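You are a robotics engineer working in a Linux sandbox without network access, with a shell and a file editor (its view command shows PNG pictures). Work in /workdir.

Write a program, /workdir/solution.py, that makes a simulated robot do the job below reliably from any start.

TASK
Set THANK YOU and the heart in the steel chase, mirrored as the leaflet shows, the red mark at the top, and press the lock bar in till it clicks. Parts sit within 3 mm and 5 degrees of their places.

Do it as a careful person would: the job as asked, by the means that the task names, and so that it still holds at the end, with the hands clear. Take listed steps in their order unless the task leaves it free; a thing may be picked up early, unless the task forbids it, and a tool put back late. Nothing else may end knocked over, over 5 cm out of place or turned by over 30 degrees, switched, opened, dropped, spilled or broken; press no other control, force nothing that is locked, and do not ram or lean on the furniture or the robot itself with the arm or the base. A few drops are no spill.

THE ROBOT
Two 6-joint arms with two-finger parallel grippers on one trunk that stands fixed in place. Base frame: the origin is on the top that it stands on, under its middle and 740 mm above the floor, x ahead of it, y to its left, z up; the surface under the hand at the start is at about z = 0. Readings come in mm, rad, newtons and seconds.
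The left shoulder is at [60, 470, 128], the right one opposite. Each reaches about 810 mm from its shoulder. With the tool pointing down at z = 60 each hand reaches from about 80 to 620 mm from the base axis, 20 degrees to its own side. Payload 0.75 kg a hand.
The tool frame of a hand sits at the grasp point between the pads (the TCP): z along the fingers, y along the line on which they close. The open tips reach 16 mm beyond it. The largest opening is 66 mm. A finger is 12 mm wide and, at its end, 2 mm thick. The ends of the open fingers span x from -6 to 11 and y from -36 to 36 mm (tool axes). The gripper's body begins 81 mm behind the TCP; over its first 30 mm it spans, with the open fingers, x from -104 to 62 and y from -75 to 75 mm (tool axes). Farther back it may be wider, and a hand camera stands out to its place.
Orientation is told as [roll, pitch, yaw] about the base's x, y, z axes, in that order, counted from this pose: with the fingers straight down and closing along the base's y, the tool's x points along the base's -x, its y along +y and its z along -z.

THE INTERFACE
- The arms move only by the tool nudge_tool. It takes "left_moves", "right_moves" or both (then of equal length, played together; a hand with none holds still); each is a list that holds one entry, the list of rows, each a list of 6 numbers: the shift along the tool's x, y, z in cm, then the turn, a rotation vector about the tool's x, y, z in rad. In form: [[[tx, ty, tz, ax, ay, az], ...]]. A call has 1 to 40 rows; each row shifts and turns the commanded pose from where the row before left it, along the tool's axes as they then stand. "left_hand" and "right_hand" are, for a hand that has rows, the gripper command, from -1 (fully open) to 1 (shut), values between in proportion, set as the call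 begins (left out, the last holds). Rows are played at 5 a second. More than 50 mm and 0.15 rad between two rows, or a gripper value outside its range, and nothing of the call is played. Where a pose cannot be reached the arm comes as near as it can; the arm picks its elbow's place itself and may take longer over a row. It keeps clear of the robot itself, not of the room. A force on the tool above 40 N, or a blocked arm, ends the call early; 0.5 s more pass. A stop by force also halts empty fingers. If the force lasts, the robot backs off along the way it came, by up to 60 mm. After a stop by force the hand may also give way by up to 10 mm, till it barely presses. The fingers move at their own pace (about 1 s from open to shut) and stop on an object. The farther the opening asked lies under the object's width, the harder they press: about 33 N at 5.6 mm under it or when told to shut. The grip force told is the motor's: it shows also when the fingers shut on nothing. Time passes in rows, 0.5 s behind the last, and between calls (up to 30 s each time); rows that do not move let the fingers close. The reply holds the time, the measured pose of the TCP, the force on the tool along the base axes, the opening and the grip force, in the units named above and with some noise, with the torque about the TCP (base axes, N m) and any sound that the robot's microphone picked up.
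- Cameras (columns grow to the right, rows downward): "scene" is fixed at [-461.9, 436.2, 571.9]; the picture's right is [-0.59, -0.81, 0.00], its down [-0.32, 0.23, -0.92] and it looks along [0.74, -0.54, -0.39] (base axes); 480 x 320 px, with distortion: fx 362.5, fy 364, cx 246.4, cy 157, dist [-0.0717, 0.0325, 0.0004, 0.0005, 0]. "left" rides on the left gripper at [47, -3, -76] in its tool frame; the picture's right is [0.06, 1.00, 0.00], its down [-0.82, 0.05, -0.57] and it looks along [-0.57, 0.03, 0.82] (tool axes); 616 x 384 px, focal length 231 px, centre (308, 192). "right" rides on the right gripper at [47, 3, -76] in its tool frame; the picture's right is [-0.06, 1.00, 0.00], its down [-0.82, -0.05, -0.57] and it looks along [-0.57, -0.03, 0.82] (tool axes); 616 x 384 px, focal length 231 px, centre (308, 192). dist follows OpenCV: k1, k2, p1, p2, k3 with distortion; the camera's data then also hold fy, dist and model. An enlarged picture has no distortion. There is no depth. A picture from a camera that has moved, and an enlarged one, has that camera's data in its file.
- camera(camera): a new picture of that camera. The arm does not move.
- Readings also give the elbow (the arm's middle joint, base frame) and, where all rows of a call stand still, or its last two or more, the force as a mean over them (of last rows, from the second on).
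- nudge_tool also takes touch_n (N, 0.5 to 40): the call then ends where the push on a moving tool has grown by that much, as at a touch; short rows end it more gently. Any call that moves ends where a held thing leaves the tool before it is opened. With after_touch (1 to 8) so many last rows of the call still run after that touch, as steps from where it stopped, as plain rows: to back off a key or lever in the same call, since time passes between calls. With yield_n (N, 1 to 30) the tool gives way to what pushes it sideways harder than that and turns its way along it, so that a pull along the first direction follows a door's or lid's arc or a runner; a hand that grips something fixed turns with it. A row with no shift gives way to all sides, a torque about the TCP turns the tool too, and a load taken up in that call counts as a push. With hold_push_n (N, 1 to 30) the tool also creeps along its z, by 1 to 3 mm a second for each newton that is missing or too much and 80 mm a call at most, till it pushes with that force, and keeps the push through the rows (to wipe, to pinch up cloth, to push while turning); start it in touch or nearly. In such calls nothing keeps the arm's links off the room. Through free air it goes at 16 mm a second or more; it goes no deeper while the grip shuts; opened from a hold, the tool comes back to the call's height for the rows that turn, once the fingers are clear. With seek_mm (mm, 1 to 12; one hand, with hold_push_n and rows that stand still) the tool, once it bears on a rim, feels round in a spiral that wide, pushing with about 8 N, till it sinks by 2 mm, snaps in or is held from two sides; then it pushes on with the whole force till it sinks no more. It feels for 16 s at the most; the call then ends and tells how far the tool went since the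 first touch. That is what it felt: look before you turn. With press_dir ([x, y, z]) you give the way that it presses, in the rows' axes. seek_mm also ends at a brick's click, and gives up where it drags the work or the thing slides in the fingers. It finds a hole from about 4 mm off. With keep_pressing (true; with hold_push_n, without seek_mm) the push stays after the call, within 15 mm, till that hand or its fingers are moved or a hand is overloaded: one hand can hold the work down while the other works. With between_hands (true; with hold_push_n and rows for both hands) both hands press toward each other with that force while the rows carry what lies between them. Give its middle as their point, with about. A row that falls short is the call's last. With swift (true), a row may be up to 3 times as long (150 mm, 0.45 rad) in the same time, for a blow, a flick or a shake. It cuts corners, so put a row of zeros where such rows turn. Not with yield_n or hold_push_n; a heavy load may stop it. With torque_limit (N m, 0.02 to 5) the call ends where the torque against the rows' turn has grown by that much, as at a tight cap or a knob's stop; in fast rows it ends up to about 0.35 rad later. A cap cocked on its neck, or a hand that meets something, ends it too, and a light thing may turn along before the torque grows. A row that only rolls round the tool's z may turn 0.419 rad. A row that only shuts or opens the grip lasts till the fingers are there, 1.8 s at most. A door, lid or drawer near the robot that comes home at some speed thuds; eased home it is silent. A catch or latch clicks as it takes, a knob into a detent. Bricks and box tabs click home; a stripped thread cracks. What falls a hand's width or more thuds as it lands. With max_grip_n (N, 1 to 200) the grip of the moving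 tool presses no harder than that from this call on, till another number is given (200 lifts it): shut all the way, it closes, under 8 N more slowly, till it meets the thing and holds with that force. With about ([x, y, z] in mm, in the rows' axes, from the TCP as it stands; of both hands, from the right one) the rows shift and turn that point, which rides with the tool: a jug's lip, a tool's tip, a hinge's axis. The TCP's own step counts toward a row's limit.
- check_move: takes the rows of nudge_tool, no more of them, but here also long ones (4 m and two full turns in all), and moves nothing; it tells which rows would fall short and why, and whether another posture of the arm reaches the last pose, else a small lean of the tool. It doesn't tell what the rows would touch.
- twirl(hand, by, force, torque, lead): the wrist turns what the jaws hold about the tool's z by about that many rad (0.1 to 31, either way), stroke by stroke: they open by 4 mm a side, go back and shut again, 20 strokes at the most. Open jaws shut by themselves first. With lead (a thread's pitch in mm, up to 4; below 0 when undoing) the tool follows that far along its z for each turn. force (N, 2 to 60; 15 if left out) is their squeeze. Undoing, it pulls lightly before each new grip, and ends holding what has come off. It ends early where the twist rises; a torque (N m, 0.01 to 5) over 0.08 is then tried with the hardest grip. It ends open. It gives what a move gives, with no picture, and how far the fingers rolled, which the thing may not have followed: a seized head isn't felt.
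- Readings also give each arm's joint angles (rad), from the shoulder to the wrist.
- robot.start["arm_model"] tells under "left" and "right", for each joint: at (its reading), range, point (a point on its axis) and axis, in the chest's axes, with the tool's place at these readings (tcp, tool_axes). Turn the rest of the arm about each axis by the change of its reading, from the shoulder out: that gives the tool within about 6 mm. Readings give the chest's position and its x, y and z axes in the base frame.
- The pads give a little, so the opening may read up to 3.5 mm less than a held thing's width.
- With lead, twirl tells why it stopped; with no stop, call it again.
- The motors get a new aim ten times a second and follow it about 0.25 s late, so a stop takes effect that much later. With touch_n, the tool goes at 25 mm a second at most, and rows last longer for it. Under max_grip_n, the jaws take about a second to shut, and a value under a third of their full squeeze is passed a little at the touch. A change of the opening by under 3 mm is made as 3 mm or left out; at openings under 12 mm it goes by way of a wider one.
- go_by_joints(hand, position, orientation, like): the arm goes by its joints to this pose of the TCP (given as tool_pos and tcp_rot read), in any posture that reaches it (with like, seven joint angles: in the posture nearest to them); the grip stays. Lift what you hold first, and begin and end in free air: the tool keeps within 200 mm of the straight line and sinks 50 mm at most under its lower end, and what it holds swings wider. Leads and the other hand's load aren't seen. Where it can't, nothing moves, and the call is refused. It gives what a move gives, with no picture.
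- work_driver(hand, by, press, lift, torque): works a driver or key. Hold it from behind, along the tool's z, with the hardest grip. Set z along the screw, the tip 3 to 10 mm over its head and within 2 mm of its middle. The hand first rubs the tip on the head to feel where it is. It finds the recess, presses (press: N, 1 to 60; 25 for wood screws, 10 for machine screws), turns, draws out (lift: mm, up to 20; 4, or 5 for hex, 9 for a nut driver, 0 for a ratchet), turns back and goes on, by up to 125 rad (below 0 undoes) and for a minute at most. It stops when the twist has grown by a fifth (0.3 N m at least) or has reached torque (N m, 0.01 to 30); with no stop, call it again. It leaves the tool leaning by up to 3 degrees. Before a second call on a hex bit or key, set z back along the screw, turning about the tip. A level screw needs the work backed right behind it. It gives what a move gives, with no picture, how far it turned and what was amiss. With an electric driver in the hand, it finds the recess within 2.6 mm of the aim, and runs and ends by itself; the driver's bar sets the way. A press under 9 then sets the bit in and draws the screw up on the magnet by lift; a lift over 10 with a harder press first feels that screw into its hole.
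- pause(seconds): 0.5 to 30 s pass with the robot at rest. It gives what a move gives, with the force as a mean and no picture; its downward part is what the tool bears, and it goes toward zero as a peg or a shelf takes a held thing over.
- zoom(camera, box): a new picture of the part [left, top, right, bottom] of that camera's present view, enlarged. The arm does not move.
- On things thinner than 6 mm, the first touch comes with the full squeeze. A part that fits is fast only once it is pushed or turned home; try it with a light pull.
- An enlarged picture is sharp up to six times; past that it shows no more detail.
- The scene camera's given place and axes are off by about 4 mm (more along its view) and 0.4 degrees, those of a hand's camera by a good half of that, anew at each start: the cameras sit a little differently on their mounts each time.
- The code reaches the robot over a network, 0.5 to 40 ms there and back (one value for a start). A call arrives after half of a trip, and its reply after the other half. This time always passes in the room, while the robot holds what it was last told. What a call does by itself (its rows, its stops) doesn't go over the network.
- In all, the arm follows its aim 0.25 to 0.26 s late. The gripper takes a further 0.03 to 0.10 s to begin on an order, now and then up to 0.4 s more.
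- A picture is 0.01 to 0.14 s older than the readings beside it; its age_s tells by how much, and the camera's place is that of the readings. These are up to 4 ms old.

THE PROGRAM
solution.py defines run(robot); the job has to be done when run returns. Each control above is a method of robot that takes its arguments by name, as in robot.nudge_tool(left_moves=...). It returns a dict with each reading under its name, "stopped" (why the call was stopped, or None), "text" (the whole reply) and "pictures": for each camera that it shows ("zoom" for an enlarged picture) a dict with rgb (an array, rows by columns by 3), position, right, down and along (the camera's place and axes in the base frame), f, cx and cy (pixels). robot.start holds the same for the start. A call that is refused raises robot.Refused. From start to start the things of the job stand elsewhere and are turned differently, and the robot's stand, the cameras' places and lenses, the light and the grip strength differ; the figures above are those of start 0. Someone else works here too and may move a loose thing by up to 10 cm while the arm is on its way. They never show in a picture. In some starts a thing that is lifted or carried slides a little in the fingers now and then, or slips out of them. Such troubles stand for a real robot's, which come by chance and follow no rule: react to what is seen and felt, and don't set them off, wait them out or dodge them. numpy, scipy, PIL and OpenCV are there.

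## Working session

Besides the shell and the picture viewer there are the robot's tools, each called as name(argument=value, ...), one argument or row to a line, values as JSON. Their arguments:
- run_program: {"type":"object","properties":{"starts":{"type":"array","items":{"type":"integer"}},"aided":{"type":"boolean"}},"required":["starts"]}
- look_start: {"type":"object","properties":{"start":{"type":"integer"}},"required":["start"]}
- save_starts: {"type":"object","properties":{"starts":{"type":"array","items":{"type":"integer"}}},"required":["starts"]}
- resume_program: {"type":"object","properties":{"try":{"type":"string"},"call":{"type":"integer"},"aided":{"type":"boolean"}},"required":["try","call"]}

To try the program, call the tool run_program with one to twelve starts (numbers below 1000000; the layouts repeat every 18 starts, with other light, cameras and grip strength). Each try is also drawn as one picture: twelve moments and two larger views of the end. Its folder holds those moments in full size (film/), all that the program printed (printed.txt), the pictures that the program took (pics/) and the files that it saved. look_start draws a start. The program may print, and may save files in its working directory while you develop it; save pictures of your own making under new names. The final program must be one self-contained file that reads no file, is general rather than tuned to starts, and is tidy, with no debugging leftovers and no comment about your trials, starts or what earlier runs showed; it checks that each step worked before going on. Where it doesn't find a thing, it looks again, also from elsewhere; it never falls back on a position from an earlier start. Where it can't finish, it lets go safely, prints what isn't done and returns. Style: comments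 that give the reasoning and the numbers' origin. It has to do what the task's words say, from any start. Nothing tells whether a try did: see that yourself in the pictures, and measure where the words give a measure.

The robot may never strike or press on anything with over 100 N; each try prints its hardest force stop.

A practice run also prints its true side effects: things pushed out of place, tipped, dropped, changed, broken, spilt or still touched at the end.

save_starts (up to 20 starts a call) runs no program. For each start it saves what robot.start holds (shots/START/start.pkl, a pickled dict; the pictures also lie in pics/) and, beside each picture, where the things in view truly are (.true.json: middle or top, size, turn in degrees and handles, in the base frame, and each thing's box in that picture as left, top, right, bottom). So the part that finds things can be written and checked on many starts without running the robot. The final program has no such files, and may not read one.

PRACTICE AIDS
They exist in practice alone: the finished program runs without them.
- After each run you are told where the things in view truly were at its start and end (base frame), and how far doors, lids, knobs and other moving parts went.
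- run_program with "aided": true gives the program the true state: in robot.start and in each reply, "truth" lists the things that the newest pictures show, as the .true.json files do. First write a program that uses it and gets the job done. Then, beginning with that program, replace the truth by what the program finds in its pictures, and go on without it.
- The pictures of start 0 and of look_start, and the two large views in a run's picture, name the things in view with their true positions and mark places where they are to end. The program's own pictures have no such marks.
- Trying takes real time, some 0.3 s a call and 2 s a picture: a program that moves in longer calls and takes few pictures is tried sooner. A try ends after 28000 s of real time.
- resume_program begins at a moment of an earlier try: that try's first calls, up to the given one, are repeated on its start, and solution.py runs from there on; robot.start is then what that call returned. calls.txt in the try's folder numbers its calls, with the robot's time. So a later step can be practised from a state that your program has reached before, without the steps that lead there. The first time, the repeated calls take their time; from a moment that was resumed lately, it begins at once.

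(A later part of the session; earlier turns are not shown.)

run_program(
  starts=[300,301,302,303,304,305,306,307,308,309,310,311],
  aided=false,
)

```text
start 300: the program ran to its end; ended at 904 s after 364 calls; force stops 0; side effects: none; picture: runs/040_start300/film.png
truly, at the start (base frame, mm): letter t block middle [269.0, 186.0, 21.0], turned 74.0 degrees; letter h block middle [425.0, 148.0, 21.0], turned 122.0 degrees; letter a block middle [159.0, 102.0, 15.0], turned 41.0 degrees; letter n block middle [411.0, -41.0, 21.0], turned 115.0 degrees; letter k block middle [200.0, -188.0, 21.0], turned 148.0 degrees; letter y block middle [135.0, 223.0, 12.0], turned 51.0 degrees; letter o block middle [171.0, 298.0, 18.0], turned -46.0 degrees; letter u block middle [316.0, -341.0, 21.0], turned -169.0 degrees; heart block middle [167.0, -20.0, 18.0], turned -126.0 degrees; spacer bar middle [476.0, 77.0, 16.0], turned 97.0 degrees; lock bar middle [429.0, -185.0, 16.0], turned -25.0 degrees; steel chase middle [285.0, 0.0, 18.0], turned -90.0 degrees; wood type board middle [360.0, 0.0, 5.0], turned -90.0 degrees; wood type leaflet middle [637.0, 0.0, 133.0], turned -90.0 degrees
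truly, at the end (base frame, mm): letter t block middle [319.0, -47.0, 27.0], turned -90.0 degrees; letter h block middle [319.0, -27.0, 27.0], turned -90.0 degrees; letter a block middle [319.0, -3.0, 27.0], turned -90.0 degrees; letter n block middle [319.0, 21.0, 27.0], turned 90.0 degrees; letter k block middle [319.0, 43.0, 27.0], turned -90.0 degrees; letter y block middle [269.0, -45.0, 27.0], turned -90.0 degrees; letter o block middle [269.0, -21.0, 27.0], turned 90.0 degrees; letter u block middle [269.0, 1.0, 27.0], turned -90.0 degrees; heart block middle [269.0, 33.0, 27.0], turned -90.0 degrees; spacer bar middle [294.0, -1.0, 22.0], turned 90.0 degrees; lock bar middle [244.0, -1.0, 34.0], turned 90.0 degrees; squishy toy middle [300.0, -741.0, 186.0]; coin dish middle [450.0, -760.0, 167.0], turned 0.0 degrees
The type is set and the lock bar has clicked.

start 301: the program ran to its end; ended at 841 s after 338 calls; force stops 0; side effects: none; picture: runs/040_start301/film.png
truly, at the start (base frame, mm): letter t block middle [196.0, 168.0, 21.0], turned -77.0 degrees; letter h block middle [451.0, -182.0, 21.0], turned 162.0 degrees; letter a block middle [147.0, -64.0, 12.0], turned -151.0 degrees; letter n block middle [435.0, -42.0, 21.0], turned 164.0 degrees; letter k block middle [93.0, -124.0, 12.0], turned -135.0 degrees; letter y block middle [281.0, 168.0, 21.0], turned 101.0 degrees; letter o block middle [115.0, 65.0, 12.0], turned -174.0 degrees; letter u block middle [161.0, -201.0, 16.0], turned -113.0 degrees; heart block middle [229.0, -338.0, 21.0], turned 76.0 degrees; spacer bar middle [471.0, 26.0, 16.0], turned -17.0 degrees; lock bar middle [322.0, -124.0, 16.0], turned -14.0 degrees; steel chase middle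 [285.0, 0.0, 18.0], turned -90.0 degrees; wood type board middle [360.0, 0.0, 5.0], turned -90.0 degrees; wood type leaflet middle [637.0, 0.0, 133.0], turned -90.0 degrees
truly, at the end (base frame, mm): letter t block middle [319.0, -47.0, 27.0], turned -90.0 degrees; letter h block middle [319.0, -27.0, 27.0], turned -90.0 degrees; letter a block middle [319.0, -3.0, 27.0], turned -90.0 degrees; letter n block middle [319.0, 21.0, 27.0], turned -90.0 degrees; letter k block middle [319.0, 43.0, 27.0], turned -90.0 degrees; letter y block middle [269.0, -45.0, 27.0], turned -90.0 degrees; letter o block middle [269.0, -21.0, 27.0], turned -90.0 degrees; letter u block middle [269.0, 1.0, 27.0], turned -90.0 degrees; heart block middle [269.0, 33.0, 27.0], turned -90.0 degrees; spacer bar middle [294.0, -1.0, 22.0], turned -90.0 degrees; lock bar middle [244.0, -1.0, 34.0], turned 90.0 degrees; squishy toy middle [300.0, -741.0, 186.0]; coin dish middle [450.0, -760.0, 167.0], turned 0.0 degrees; steel chase middle [286.0, -1.0, 18.0], turned -90.0 degrees
The type is set and the lock bar has clicked.

start 302: the program ran to its end; ended at 836 s after 342 calls; force stops 0; side effects: none; picture: runs/040_start302/film.png
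truly, at the start (base frame, mm): letter t block middle [127.0, -1.0, 12.0], turned 147.0 degrees; letter h block middle [463.0, -211.0, 21.0], turned 104.0 degrees; letter a block middle [234.0, -180.0, 21.0], turned -78.0 degrees; letter n block middle [459.0, 151.0, 21.0], turned 135.0 degrees; letter k block middle [181.0, 76.0, 21.0], turned 5.0 degrees; letter y block middle [189.0, 262.0, 21.0], turned 20.0 degrees; letter o block middle [164.0, -63.0, 17.0], turned 48.0 degrees; letter u block middle [88.0, -58.0, 12.0], turned -151.0 degrees; heart block middle [283.0, -261.0, 21.0], turned 6.0 degrees; spacer bar middle [376.0, 89.0, 16.0], turned 136.0 degrees; lock bar middle [401.0, -134.0, 16.0], turned -50.0 degrees; steel chase middle [285.0, -50.0, 18.0], turned -90.0 degrees; wood type board middle [360.0, -50.0, 5.0], turned -90.0 degrees; wood type leaflet middle [637.0, -50.0, 133.0], turned -90.0 degrees
truly, at the end (base frame, mm): letter t block middle [319.0, -97.0, 27.0], turned -90.0 degrees; letter h block middle [319.0, -76.0, 27.0], turned -90.0 degrees; letter a block middle [319.0, -53.0, 27.0], turned -90.0 degrees; letter n block middle [319.0, -29.0, 27.0], turned 90.0 degrees; letter k block middle [319.0, -7.0, 27.0], turned -90.0 degrees; letter y block middle [269.0, -94.0, 27.0], turned -90.0 degrees; letter o block middle [269.0, -71.0, 27.0], turned -90.0 degrees; letter u block middle [269.0, -49.0, 27.0], turned -90.0 degrees; heart block middle [269.0, -17.0, 27.0], turned -90.0 degrees; spacer bar middle [294.0, -51.0, 22.0], turned 90.0 degrees; lock bar middle [244.0, -51.0, 34.0], turned 90.0 degrees; squishy toy middle [300.0, -791.0, 186.0]; steel chase middle [285.0, -51.0, 18.0], turned -90.0 degrees; wood type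 board middle [360.0, -50.0, 5.0], turned -90.0 degrees; coin dish middle [450.0, -810.0, 167.0], turned 0.0 degrees
The type is set and the lock bar has clicked.

start 303: the program ran to its end; ended at 958 s after 383 calls; force stops 0; side effects: none; picture: runs/040_start303/film.png
truly, at the start (base frame, mm): letter t block middle [123.0, -73.0, 12.0], turned -123.0 degrees; letter h block middle [468.0, -33.0, 21.0], turned -52.0 degrees; letter a block middle [264.0, -350.0, 21.0], turned 107.0 degrees; letter n block middle [458.0, 100.0, 21.0], turned -73.0 degrees; letter k block middle [23.0, -223.0, 12.0], turned -24.0 degrees; letter y block middle [249.0, 240.0, 21.0], turned 82.0 degrees; letter o block middle [274.0, 138.0, 21.0], turned 42.0 degrees; letter u block middle [290.0, -224.0, 21.0], turned -104.0 degrees; heart block middle [228.0, -157.0, 21.0], turned -5.0 degrees; spacer bar middle [373.0, 79.0, 16.0], turned 150.0 degrees; lock bar middle [440.0, -172.0, 16.0], turned 112.0 degrees; steel chase middle [285.0, -50.0, 18.0], turned -90.0 degrees; wood type board middle [360.0, -50.0, 5.0], turned -90.0 degrees; squishy toy middle [300.0, -791.0, 186.0]
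truly, at the end (base frame, mm): letter t block middle [320.0, -97.0, 27.0], turned -90.0 degrees; letter h block middle [319.0, -77.0, 27.0], turned -90.0 degrees; letter a block middle [319.0, -53.0, 27.0], turned -90.0 degrees; letter n block middle [319.0, -29.0, 27.0], turned -90.0 degrees; letter k block middle [319.0, -6.0, 27.0], turned -90.0 degrees; letter y block middle [270.0, -95.0, 27.0], turned -90.0 degrees; letter o block middle [269.0, -71.0, 27.0], turned -90.0 degrees; letter u block middle [269.0, -49.0, 27.0], turned -90.0 degrees; heart block middle [269.0, -17.0, 27.0], turned -90.0 degrees; spacer bar middle [294.0, -51.0, 22.0], turned 90.0 degrees; lock bar middle [244.0, -51.0, 34.0], turned 90.0 degrees; squishy toy middle [300.0, -791.0, 186.0]; steel chase middle [286.0, -51.0, 18.0], turned -90.0 degrees; coin dish middle [450.0, -810.0, 167.0], turned 0.0 degrees; wood type board middle [360.0, -50.0, 5.0], turned -90.0 degrees
The type is set and the lock bar has clicked.

start 304: the program ran to its end; ended at 872 s after 354 calls; force stops 0; side effects: none; picture: runs/040_start304/film.png
truly, at the start (base frame, mm): letter t block middle [183.0, 252.0, 21.0], turned 88.0 degrees; letter h block middle [445.0, -193.0, 21.0], turned 112.0 degrees; letter a block middle [173.0, -34.0, 19.0], turned -132.0 degrees; letter n block middle [492.0, -7.0, 21.0], turned -21.0 degrees; letter k block middle [190.0, 76.0, 21.0], turned 31.0 degrees; letter y block middle [186.0, 163.0, 21.0], turned 94.0 degrees; letter o block middle [295.0, 298.0, 21.0], turned 108.0 degrees; letter u block middle [187.0, -365.0, 21.0], turned 54.0 degrees; heart block middle [171.0, -113.0, 19.0], turned -140.0 degrees; spacer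 bar middle [435.0, 95.0, 16.0], turned 124.0 degrees; lock bar middle [430.0, -151.0, 16.0], turned -178.0 degrees; steel chase middle [285.0, 0.0, 18.0], turned -90.0 degrees; wood type board middle [360.0, 0.0, 5.0], turned -90.0 degrees; wood type leaflet middle [637.0, 0.0, 133.0], turned -90.0 degrees
truly, at the end (base frame, mm): letter t block middle [319.0, -47.0, 27.0], turned -90.0 degrees; letter h block middle [319.0, -26.0, 27.0], turned -90.0 degrees; letter a block middle [319.0, -3.0, 27.0], turned -90.0 degrees; letter n block middle [320.0, 21.0, 27.0], turned -90.0 degrees; letter k block middle [320.0, 43.0, 27.0], turned -90.0 degrees; letter y block middle [269.0, -44.0, 27.0], turned -90.0 degrees; letter o block middle [269.0, -20.0, 27.0], turned 90.0 degrees; letter u block middle [269.0, 3.0, 27.0], turned -90.0 degrees; heart block middle [270.0, 34.0, 27.0], turned -90.0 degrees; spacer bar middle [294.0, 0.0, 22.0], turned 90.0 degrees; lock bar middle [244.0, 0.0, 34.0], turned 90.0 degrees; squishy toy middle [300.0, -741.0, 186.0]; coin dish middle [450.0, -760.0, 167.0], turned 0.0 degrees; steel chase middle [286.0, 0.0, 18.0], turned -90.0 degrees
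The type is set and the lock bar has clicked.

start 305: the program ran to its end; ended at 922 s after 380 calls; force stops 0; side effects: none; picture: runs/040_start305/film.png
truly, at the start (base frame, mm): letter t block middle [302.0, 277.0, 21.0], turned 113.0 degrees; letter h block middle [396.0, -84.0, 21.0], turned 34.0 degrees; letter a block middle [182.0, -15.0, 21.0], turned -102.0 degrees; letter n block middle [400.0, 79.0, 21.0], turned -14.0 degrees; letter k block middle [233.0, -354.0, 21.0], turned -97.0 degrees; letter y block middle [168.0, 252.0, 17.0], turned -91.0 degrees; letter o block middle [240.0, 311.0, 21.0], turned -94.0 degrees; letter u block middle [243.0, -130.0, 21.0], turned -137.0 degrees; heart block middle [232.0, -287.0, 21.0], turned 178.0 degrees; spacer bar middle [350.0, 165.0, 16.0], turned 93.0 degrees; lock bar middle [483.0, -202.0, 16.0], turned -93.0 degrees; steel chase middle [285.0, 0.0, 18.0], turned -90.0 degrees; wood type board middle [360.0, 0.0, 5.0], turned -90.0 degrees; wood type leaflet middle [637.0, 0.0, 133.0], turned -90.0 degrees
truly, at the end (base frame, mm): letter t block middle [320.0, -48.0, 27.0], turned -90.0 degrees; letter h block middle [320.0, -27.0, 27.0], turned -90.0 degrees; letter a block middle [319.0, -4.0, 27.0], turned -90.0 degrees; letter n block middle [319.0, 20.0, 27.0], turned 90.0 degrees; letter k block middle [319.0, 42.0, 27.0], turned -90.0 degrees; letter y block middle [270.0, -45.0, 27.0], turned -90.0 degrees; letter o block middle [270.0, -22.0, 27.0], turned -90.0 degrees; letter u block middle [269.0, 0.0, 27.0], turned -90.0 degrees; heart block middle [269.0, 32.0, 27.0], turned -90.0 degrees; spacer bar middle [294.0, -2.0, 22.0], turned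 90.0 degrees; lock bar middle [244.0, -2.0, 34.0], turned -90.0 degrees; squishy toy middle [300.0, -741.0, 186.0]; coin dish middle [450.0, -760.0, 167.0], turned 0.0 degrees; steel chase middle [286.0, -1.0, 18.0], turned -90.0 degrees
The type is set and the lock bar has clicked.

start 306: the program ran to its end; ended at 947 s after 376 calls; force stops 0; side effects: none; picture: runs/040_start306/film.png
truly, at the start (base frame, mm): letter t block middle [228.0, 280.0, 21.0], turned -17.0 degrees; letter h block middle [325.0, -214.0, 21.0], turned 38.0 degrees; letter a block middle [320.0, -376.0, 21.0], turned -26.0 degrees; letter n block middle [489.0, 164.0, 21.0], turned -165.0 degrees; letter k block middle [277.0, -178.0, 21.0], turned -9.0 degrees; letter y block middle [218.0, 104.0, 21.0], turned -93.0 degrees; letter o block middle [269.0, 127.0, 21.0], turned 78.0 degrees; letter u block middle [227.0, -275.0, 21.0], turned -4.0 degrees; heart block middle [118.0, 35.0, 12.0], turned 108.0 degrees; spacer bar middle [449.0, 52.0, 16.0], turned -45.0 degrees; lock bar middle [422.0, -225.0, 16.0], turned 16.0 degrees; steel chase middle [285.0, 0.0, 18.0], turned -90.0 degrees; wood type board middle [360.0, 0.0, 5.0], turned -90.0 degrees; wood type leaflet middle [637.0, 0.0, 133.0], turned -90.0 degrees
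truly, at the end (base frame, mm): letter t block middle [319.0, -47.0, 27.0], turned -90.0 degrees; letter h block middle [319.0, -27.0, 27.0], turned -90.0 degrees; letter a block middle [319.0, -3.0, 27.0], turned -90.0 degrees; letter n block middle [319.0, 21.0, 27.0], turned 90.0 degrees; letter k block middle [319.0, 44.0, 27.0], turned -90.0 degrees; letter y block middle [269.0, -44.0, 27.0], turned -90.0 degrees; letter o block middle [269.0, -21.0, 27.0], turned -90.0 degrees; letter u block middle [269.0, 2.0, 27.0], turned -90.0 degrees; heart block middle [269.0, 33.0, 27.0], turned -90.0 degrees; spacer bar middle [294.0, 0.0, 22.0], turned -90.0 degrees; lock bar middle [244.0, -1.0, 34.0], turned 90.0 degrees; squishy toy middle [300.0, -741.0, 186.0]; coin dish middle [450.0, -760.0, 167.0], turned 0.0 degrees
The type is set and the lock bar has clicked.

start 307: the program ran to its end; ended at 826 s after 333 calls; force stops 0; side effects: none; picture: runs/040_start307/film.png
truly, at the start (base frame, mm): letter t block middle [168.0, 209.0, 17.0], turned 90.0 degrees; letter h block middle [389.0, 187.0, 21.0], turned 160.0 degrees; letter a block middle [228.0, -368.0, 21.0], turned -166.0 degrees; letter n block middle [305.0, 104.0, 21.0], turned 132.0 degrees; letter k block middle [183.0, -139.0, 21.0], turned 55.0 degrees; letter o block middle [184.0, 82.0, 21.0], turned 6.0 degrees; letter u block middle [266.0, -173.0, 21.0], turned 8.0 degrees; heart block middle [188.0, -224.0, 21.0], turned -116.0 degrees; spacer bar middle [471.0, 87.0, 16.0], turned -88.0 degrees; lock bar middle [427.0, -127.0, 16.0], turned 60.0 degrees; steel chase middle [285.0, 0.0, 18.0], turned -90.0 degrees; wood type board middle [360.0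, 0.0, 5.0], turned -90.0 degrees; wood type leaflet middle [637.0, 0.0, 133.0], turned -90.0 degrees
truly, at the end (base frame, mm): letter t block middle [319.0, -47.0, 27.0], turned -90.0 degrees; letter h block middle [319.0, -27.0, 27.0], turned -90.0 degrees; letter a block middle [319.0, -3.0, 27.0], turned -90.0 degrees; letter n block middle [319.0, 21.0, 27.0], turned 90.0 degrees; letter k block middle [319.0, 43.0, 27.0], turned -90.0 degrees; letter y block middle [269.0, -45.0, 27.0], turned -90.0 degrees; letter o block middle [269.0, -21.0, 27.0], turned -90.0 degrees; letter u block middle [269.0, 1.0, 27.0], turned -90.0 degrees; heart block middle [269.0, 33.0, 27.0], turned -90.0 degrees; spacer bar middle [294.0, -1.0, 22.0], turned -90.0 degrees; lock bar middle [244.0, -1.0, 34.0], turned 90.0 degrees; squishy toy middle [300.0, -741.0, 186.0]; coin dish middle [450.0, -760.0, 167.0], turned 0.0 degrees; steel chase middle [285.0, -1.0, 18.0], turned -90.0 degrees
The type is set and the lock bar has clicked.

start 308: the program ran to its end; ended at 1049 s after 406 calls; force stops 0; side effects: none; picture: runs/040_start308/film.png
truly, at the start (base frame, mm): letter t block middle [291.0, 369.0, 21.0], turned -3.0 degrees; letter h block middle [451.0, -162.0, 21.0], turned -121.0 degrees; letter a block middle [221.0, -293.0, 21.0], turned 135.0 degrees; letter n block middle [318.0, 266.0, 21.0], turned 16.0 degrees; letter k block middle [150.0, -236.0, 11.0], turned -119.0 degrees; letter y block middle [188.0, 279.0, 21.0], turned 54.0 degrees; letter o block middle [260.0, 310.0, 21.0], turned -150.0 degrees; letter u block middle [148.0, 61.0, 12.0], turned 17.0 degrees; heart block middle [86.0, -64.0, 12.0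], turned 73.0 degrees; spacer bar middle [425.0, 269.0, 16.0], turned 88.0 degrees; lock bar middle [316.0, -163.0, 16.0], turned 125.0 degrees; steel chase middle [285.0, 50.0, 18.0], turned -90.0 degrees; wood type board middle [360.0, 50.0, 5.0], turned -90.0 degrees; wood type leaflet middle [637.0, 50.0, 133.0], turned -90.0 degrees
truly, at the end (base frame, mm): letter t block middle [319.0, 2.0, 27.0], turned -90.0 degrees; letter h block middle [319.0, 23.0, 27.0], turned -90.0 degrees; letter a block middle [319.0, 46.0, 27.0], turned -90.0 degrees; letter n block middle [319.0, 70.0, 27.0], turned -90.0 degrees; letter k block middle [319.0, 93.0, 27.0], turned -90.0 degrees; letter y block middle [269.0, 5.0, 27.0], turned -90.0 degrees; letter o block middle [269.0, 29.0, 27.0], turned 90.0 degrees; letter u block middle [269.0, 51.0, 27.0], turned -90.0 degrees; heart block middle [269.0, 82.0, 27.0], turned -90.0 degrees; spacer bar middle [294.0, 48.0, 22.0], turned -90.0 degrees; lock bar middle [244.0, 49.0, 34.0], turned 90.0 degrees; squishy toy middle [300.0, -691.0, 186.0]; coin dish middle [450.0, -710.0, 167.0], turned 0.0 degrees; steel chase middle [286.0, 49.0, 18.0], turned -90.0 degrees; wood type board middle [360.0, 50.0, 5.0], turned -90.0 degrees
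The type is set and the lock bar has clicked.

start 309: the program ran to its end; ended at 1198 s after 472 calls; force stops 0; side effects: none; picture: runs/040_start309/film.png
truly, at the start (base frame, mm): letter h block middle [493.0, -2.0, 21.0], turned -174.0 degrees; letter a block middle [185.0, -332.0, 21.0], turned 88.0 degrees; letter n block middle [455.0, 55.0, 21.0], turned 156.0 degrees; letter k block middle [137.0, 142.0, 12.0], turned 120.0 degrees; letter y block middle [284.0, 232.0, 21.0], turned 91.0 degrees; letter o block middle [191.0, 88.0, 21.0], turned 172.0 degrees; letter u block middle [103.0, 14.0, 12.0], turned 93.0 degrees; heart block middle [118.0, -229.0, 12.0], turned 159.0 degrees; spacer bar middle [414.0, 215.0, 16.0], turned -179.0 degrees; lock bar middle [495.0, -161.0, 16.0], turned 127.0 degrees; steel chase middle [285.0, 0.0, 18.0], turned -90.0 degrees; wood type board middle [360.0, 0.0, 5.0], turned -90.0 degrees; wood type leaflet middle [637.0, 0.0, 133.0], turned -90.0 degrees
truly, at the end (base frame, mm): letter t block middle [319.0, -47.0, 27.0], turned -90.0 degrees; letter h block middle [319.0, -27.0, 27.0], turned -90.0 degrees; letter a block middle [319.0, -3.0, 27.0], turned -90.0 degrees; letter n block middle [319.0, 21.0, 27.0], turned 90.0 degrees; letter k block middle [319.0, 43.0, 27.0], turned -90.0 degrees; letter y block middle [269.0, -44.0, 27.0], turned -90.0 degrees; letter o block middle [269.0, -21.0, 27.0], turned 90.0 degrees; letter u block middle [269.0, 2.0, 27.0], turned -90.0 degrees; heart block middle [269.0, 34.0, 27.0], turned -90.0 degrees; spacer bar middle [294.0, -1.0, 22.0], turned 90.0 degrees; lock bar middle [244.0, -1.0, 34.0], turned 90.0 degrees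; squishy toy middle [300.0, -741.0, 186.0]; coin dish middle [450.0, -760.0, 167.0], turned 0.0 degrees; steel chase middle [285.0, -1.0, 18.0], turned -90.0 degrees
The type is set and the lock bar has clicked.

start 310: the program ran to its end; ended at 906 s after 371 calls; force stops 0; side effects: none; picture: runs/040_start310/film.png
truly, at the start (base frame, mm): letter t block middle [190.0, 260.0, 21.0], turned -159.0 degrees; letter h block middle [448.0, -196.0, 21.0], turned 9.0 degrees; letter a block middle [115.0, -48.0, 12.0], turned -41.0 degrees; letter n block middle [442.0, -44.0, 21.0], turned -107.0 degrees; letter k block middle [293.0, -192.0, 21.0], turned -16.0 degrees; letter y block middle [187.0, 313.0, 21.0], turned 137.0 degrees; letter o block middle [216.0, 190.0, 21.0], turned 175.0 degrees; letter u block middle [60.0, -150.0, 12.0], turned 17.0 degrees; heart block middle [168.0, -315.0, 18.0], turned -165.0 degrees; spacer bar middle [433.0, 90.0, 16.0], turned 18.0 degrees; lock bar middle [337.0, -116.0, 16.0], turned -160.0 degrees; steel chase middle [285.0, 0.0, 18.0], turned -90.0 degrees; wood type board middle [360.0, 0.0, 5.0], turned -90.0 degrees; wood type leaflet middle [637.0, 0.0, 133.0], turned -90.0 degrees
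truly, at the end (base frame, mm): letter t block middle [319.0, -47.0, 27.0], turned -90.0 degrees; letter h block middle [319.0, -27.0, 27.0], turned -90.0 degrees; letter a block middle [319.0, -3.0, 27.0], turned -90.0 degrees; letter n block middle [319.0, 21.0, 27.0], turned -90.0 degrees; letter k block middle [319.0, 43.0, 27.0], turned -90.0 degrees; letter y block middle [269.0, -45.0, 27.0], turned -90.0 degrees; letter o block middle [269.0, -21.0, 27.0], turned 90.0 degrees; letter u block middle [269.0, 1.0, 27.0], turned -90.0 degrees; heart block middle [269.0, 33.0, 27.0], turned -90.0 degrees; spacer bar middle [294.0, -1.0, 22.0], turned -90.0 degrees; lock bar middle [244.0, -1.0, 34.0], turned 90.0 degrees; squishy toy middle [300.0, -741.0, 186.0]; coin dish middle [450.0, -760.0, 167.0], turned 0.0 degrees
The type is set and the lock bar has clicked.

start 311: the program ran to its end; ended at 989 s after 391 calls; force stops 0; side effects: none; picture: runs/040_start311/film.png
truly, at the start (base frame, mm): letter t block middle [128.0, 92.0, 12.0], turned -19.0 degrees; letter h block middle [415.0, -57.0, 21.0], turned -154.0 degrees; letter a block middle [268.0, -365.0, 21.0], turned -128.0 degrees; letter n block middle [320.0, -108.0, 21.0], turned 12.0 degrees; letter k block middle [197.0, -304.0, 21.0], turned 68.0 degrees; letter y block middle [226.0, 154.0, 21.0], turned -39.0 degrees; letter o block middle [184.0, -12.0, 21.0], turned -99.0 degrees; letter u block middle [105.0, -91.0, 12.0], turned -110.0 degrees; heart block middle [201.0, -211.0, 21.0], turned 110.0 degrees; spacer bar middle [493.0, 96.0, 16.0], turned -67.0 degrees; lock bar middle [482.0, -168.0, 16.0], turned -94.0 degrees; squishy toy middle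 [300.0, -741.0, 186.0]; coin dish middle [450.0, -760.0, 167.0], turned 0.0 degrees; bar code scanner plug middle [730.0, -720.0, 186.0], turned 0.0 degrees; outlet box middle [730.0, -720.0, 172.0], turned 0.0 degrees
truly, at the end (base frame, mm): letter t block middle [319.0, -47.0, 27.0], turned -90.0 degrees; letter h block middle [319.0, -26.0, 27.0], turned -90.0 degrees; letter a block middle [319.0, -2.0, 27.0], turned -90.0 degrees; letter n block middle [319.0, 22.0, 27.0], turned -90.0 degrees; letter k block middle [319.0, 44.0, 27.0], turned -90.0 degrees; letter y block middle [269.0, -44.0, 27.0], turned -90.0 degrees; letter o block middle [269.0, -20.0, 27.0], turned -90.0 degrees; letter u block middle [269.0, 2.0, 27.0], turned -90.0 degrees; heart block middle [269.0, 34.0, 27.0], turned -90.0 degrees; spacer bar middle [294.0, 0.0, 22.0], turned -90.0 degrees; lock bar middle [244.0, 0.0, 34.0], turned 90.0 degrees; squishy toy middle [300.0, -741.0, 186.0]; coin dish middle [450.0, -760.0, 167.0], turned 0.0 degrees; steel chase middle [286.0, 0.0, 18.0], turned -90.0 degrees
The type is set and the lock bar has clicked.
```

View /workdir/runs/040_start309/film.png

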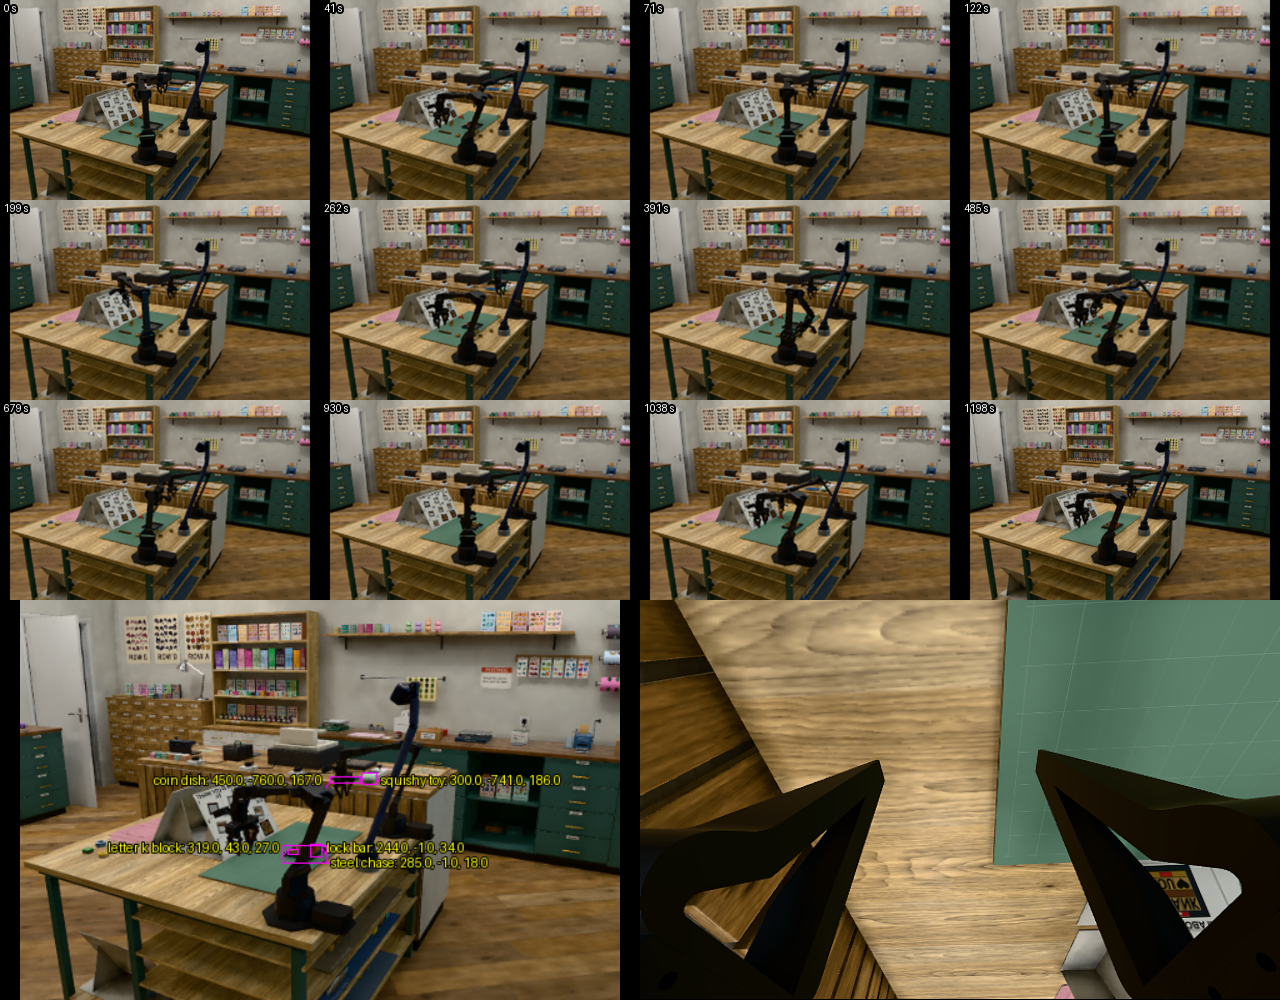

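```bash
cd /workdir && for s in 300 301 302 303 304 305 306 307 308 309 310 311; do d=runs/040_start$s; echo "== $s: calls $(wc -l < $d/calls.txt) gbj $(grep -c go_by_joints $d/calls.txt) pics $(ls $d/pics/*.png | wc -l)"; cat $d/printed.txt; done; ls runs/040_start309; head -20 runs/040_start309/calls.txt; ls runs/040_start309/film
```

```text
== 300: calls 364 gbj 3 pics 83
The type is set and the lock bar has clicked.
== 301: calls 338 gbj 3 pics 78
The type is set and the lock bar has clicked.
== 302: calls 342 gbj 3 pics 80
The type is set and the lock bar has clicked.
== 303: calls 383 gbj 3 pics 91
The type is set and the lock bar has clicked.
== 304: calls 354 gbj 3 pics 81
The type is set and the lock bar has clicked.
== 305: calls 380 gbj 3 pics 84
The type is set and the lock bar has clicked.
== 306: calls 376 gbj 3 pics 83
The type is set and the lock bar has clicked.
== 307: calls 333 gbj 3 pics 77
The type is set and the lock bar has clicked.
== 308: calls 406 gbj 3 pics 99
The type is set and the lock bar has clicked.
== 309: calls 472 gbj 3 pics 112
The type is set and the lock bar has clicked.
== 310: calls 371 gbj 3 pics 87
The type is set and the lock bar has clicked.
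== 311: calls 391 gbj 3 pics 94
The type is set and the lock bar has clicked.
calls.txt
film
film.png
pics
printed.txt
solution.py
1 0.0 s zoom
2 1.3 s go_by_joints
3 7.6 s nudge_tool
4 7.6 s zoom
5 8.5 s go_by_joints
6 14.3 s nudge_tool
7 22.0 s nudge_tool
8 22.0 s camera
9 28.3 s nudge_tool
10 28.4 s zoom
11 34.6 s nudge_tool
12 34.6 s zoom
13 40.9 s nudge_tool
14 40.9 s zoom
15 49.7 s nudge_tool
16 51.6 s nudge_tool
17 51.6 s zoom
18 57.9 s nudge_tool
19 57.9 s zoom
20 64.7 s nudge_tool
00_0s.png
01_41s.png
02_71s.png
03_122s.png
04_199s.png
05_262s.png
06_391s.png
07_485s.png
08_679s.png
09_930s.png
10_1038s.png
11_1198s.png
```

```bash
cd /workdir && cat mont.py | head -40; for s in 300 309; do ls runs/040_start$s/pics/*.png | tail -6; done; grep -n "^def \|^class \|    def " solution.py | sed -n 1,200p
```

```text
import sys
from PIL import Image, ImageDraw
import os
def mont(files,out,cols=2,rot=False,scale=1):
    ims=[Image.open(f).convert('RGB') for f in files]
    if rot: ims=[i.rotate(180) for i in ims]
    if scale!=1: ims=[i.resize((int(i.width*scale),int(i.height*scale)),Image.LANCZOS) for i in ims]
    w=max(i.width for i in ims);h=max(i.height for i in ims)
    W=Image.new('RGB',(w*cols,h*((len(ims)+cols-1)//cols)))
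    for k,i in enumerate(ims):
        ImageDraw.Draw(i).text((3,3),os.path.basename(files[k])[:-4],fill=(255,255,0))
        W.paste(i,(w*(k%cols),h*(k//cols)))
    W.save(out)
if __name__=='__main__':
    a=sys.argv
    mont(a[5:],a[1],int(a[2]),int(a[3]),float(a[4]))
runs/040_start300/pics/373_right.png
runs/040_start300/pics/378_zoom.png
runs/040_start300/pics/381_right.png
runs/040_start300/pics/392_right.png
runs/040_start300/pics/404_zoom.png
runs/040_start300/pics/412_zoom.png
runs/040_start309/pics/488_right.png
runs/040_start309/pics/495_zoom.png
runs/040_start309/pics/497_right.png
runs/040_start309/pics/506_right.png
runs/040_start309/pics/517_zoom.png
runs/040_start309/pics/523_zoom.png
25:def frame(rot=np.eye(3), pos=(0, 0, 0)):
32:def turn(vec):
38:def spin(axis, angle):
43:def shift(vec):
47:def apply(pose, points):
52:def nudged(pose, step):
57:def gap(start, end):
63:def squared(rot):
69:def unit(vec):
73:def spread(mm, deg, axes=np.eye(3)):
97:def corners(low, high):
102:def rectangle(x0, x1, y0, y1):
106:def mirrored(half):
110:def arc(radius, centre_y, first, last):
115:def heart_outline():
146:class Shape:
149:    def __init__(self, name, boxes, spacing):
155:    def add_edge(self, start, end, face_a, face_b, both=False, dark=0, least=1):
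166:    def add_box_edges(self, box):
177:    def add_flat(self, outline, height):
182:class Part(Shape):
188:    def __init__(self, name, boxes, spacing, place, reversible, hold):
200:    def add_type(self, outlines):
222:    def ink_at(self, points):
227:def make_row(names, y):
241:def make_chase():
253:class Fingers(Shape):
256:    def __init__(self, opening):
266:def finger_hull(opening, side):
298:def best_of(*fits):
302:def sample(image, pixels):
309:class Picture:
312:    def __init__(self, data, motors, pose, fingers):
326:    def blurred(self, sigma):
332:    def project(self, points):
336:    def rays(self, pixels):
340:    def on_level(self, pixels, height):
345:    def clear(self, pixels, shape=None):
350:    def scale(self, point):
355:def behind(points, eye, things):
368:def edges_in_view(pic, shape, pose, others):
376:def edge_pixels(pic, edges, pose):
383:def find_edges(pic, pixels, normals, dark, reach):
403:def refine(pic, shape, pose, prior, cov, others=(), reach=3.0):
438:def track(pic, shape, prior, cov, others=()):
459:def blots(pic, masks, smallest, largest, on_bench):
473:def resting(pic, part, rot, pixel, point):
479:def guess_blocks(pic, wanted, on_bench):
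513:def stretch(pic, blot, height):
520:def red_blots(pic, on_bench):
526:def guess_spacer(pic, on_bench):
539:def guess_lock(pic, on_bench):
553:def guess_chase(pic, on_bench):
561:def levelled(part, pose, pivot=None):
573:def likeness_of(seen, ink):
579:def facing(pic, pose):
584:def looks_right(pic, part, pose, others=(), hidden=0.0):
609:def settle(pic, part, guess, others=()):
611:    def fitted(start, cov):
625:def merit_of(pic, part, fit, others=()):
631:def merit_again(pic, part, fit, others):
638:def detect(pic, wanted, on_bench, things=()):
659:def lying(pic, part, blot):
675:def propped(pic, part, blot):
689:def plain_blocks(pic, wanted, on_bench, things):
715:def ways_round(found):
725:def support(pictures, part, pose, others):
742:def forward(shoulder, q):
748:def backward(shoulder, pose):
762:def levers(q):
768:class Halted(Exception):
772:class Unfinished(Exception):
776:class Arm:
779:    def __init__(self, robot, side):
795:    def order(self, control, **arguments):
799:    def read(self, name):
802:    def read_pose(self):
806:    def motors(self):
810:    def offsets(q, errors):
814:    def pose_at(self, q, errors=None):
819:    def motors_for(self, pose):
823:    def mount(self, errors=None):
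828:    def pose(self):
832:    def aim(self):
836:    def opening(self):
839:    def strain(self, pose):
852:    def shun(self, pose):
856:    def lag(self, q, drag):
867:    def play(self, angles, opening=None, rest=2):
888:    def anchor(self):
907:    def between(self, start, end, count):
913:    def go(self, *poses, pace=35.0, opening=None, rest=2):
925:    def arrive(self, *poses, within=1.5, **options):
945:    def bear_down(self, pose, pace):
956:    def learn(self, middle, width):
961:    def grip(self, opening):
965:    def press(self, depth=0.0, **options):
971:    def picture(self, target=None, span=None):
990:def camera_pose(data):
994:def as_rows(poses):
1005:class Calibration:
1013:    def __init__(self, arms):
1022:    def start_chase(self, pose):
1029:    def loosen_chase(self, mm, deg):
1034:    def chase(self):
1037:    def update(self, arm, pic, shape, seen_from_camera, others=()):
1039:        def expect(state):
1064:    def see_fingers(self, arm):
1070:    def see_chase(self, arm, pic, others=()):
1071:        def seen_from_camera(states):
1109:def hand_points(opening):
1117:def room(points, things, margins=0):
1129:def lean_of(pose):
1134:def attitudes():
1148:def grasp_width(part, grasp):
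1153:def grasps_of(part, shallow=False):
1174:def suits_chase(part, grasp):
1180:def effort(arm, tools, opening, things):
1195:def plan_direct(part, holds, chase, things):
1205:def plan_staged(part, holds, rest, next_holds, stages, things):
1207:    def on_stages(rot):
1241:def on_bench(point):
1246:def sweep(near):
1252:def misfit(part, pose):
1258:def near_place(part, pose):
1264:def stands_free(pose):
1269:def neighbours(part, pose, things):
1276:class Bench:
1279:    def __init__(self, robot):
1294:    def chase(self):
1298:    def missing(self):
1301:    def hand_and_load(self):
1306:    def load(self, pic):
1311:    def forme(self, chase):
1315:    def things(self, but=None):
1319:    def travel(self, arm, goal, **options):
1340:    def park(self, arm):
1346:    def view(self, target, distance, sight=-Z, arms=None, heading=None, line=OVER_FINGERS):
1374:    def find_chase(self, near):
1387:    def calibrate(self, arm, twist):
1401:    def get_bearings(self):
1422:    def place_furniture(self):
1425:    def notice(self, pic):
1442:    def scan(self, target, distance, span, **options):
1452:    def plainest(self, pictures):
1459:    def inspect(self, middle):
1481:    def locate(self):
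1500:    def look_closely(self, part, arm, tool):
1518:    def see_forme(self):
1532:    def check(self):
1560:class Job(Bench):
1563:    def __init__(self, robot):
1569:    def due(self):
1572:    def plan(self, part, holds, rest):
1598:    def plan_pick(self, part, play, shallow, change=0.3):
1614:    def blockers(self):
1620:    def choose(self):
1633:    def evict(self, part):
1638:    def make_room(self, part):
1646:    def pick(self):
1664:    def take(self, part, arm, grasp, play):
1687:    def feel_held(self):
1691:    def see_held(self, arm):
1706:    def release(self, arm, play):
1714:    def deliver(self):
1733:    def put_down(self, arm):
1743:    def way_in(self, part):
1763:    def set_in(self, arm, place):
1765:        def tool_at(x, y, z, tilt):
1794:    def fingertips(self, point):
1801:    def push_spacer(self):
1813:    def press_lock(self):
1826:    def clicked(self):
1830:    def recover(self):
1841:    def step(self):
1863:    def work(self):
1877:    def withdraw(self):
1889:    def undone(self):
1897:def run(robot):
```

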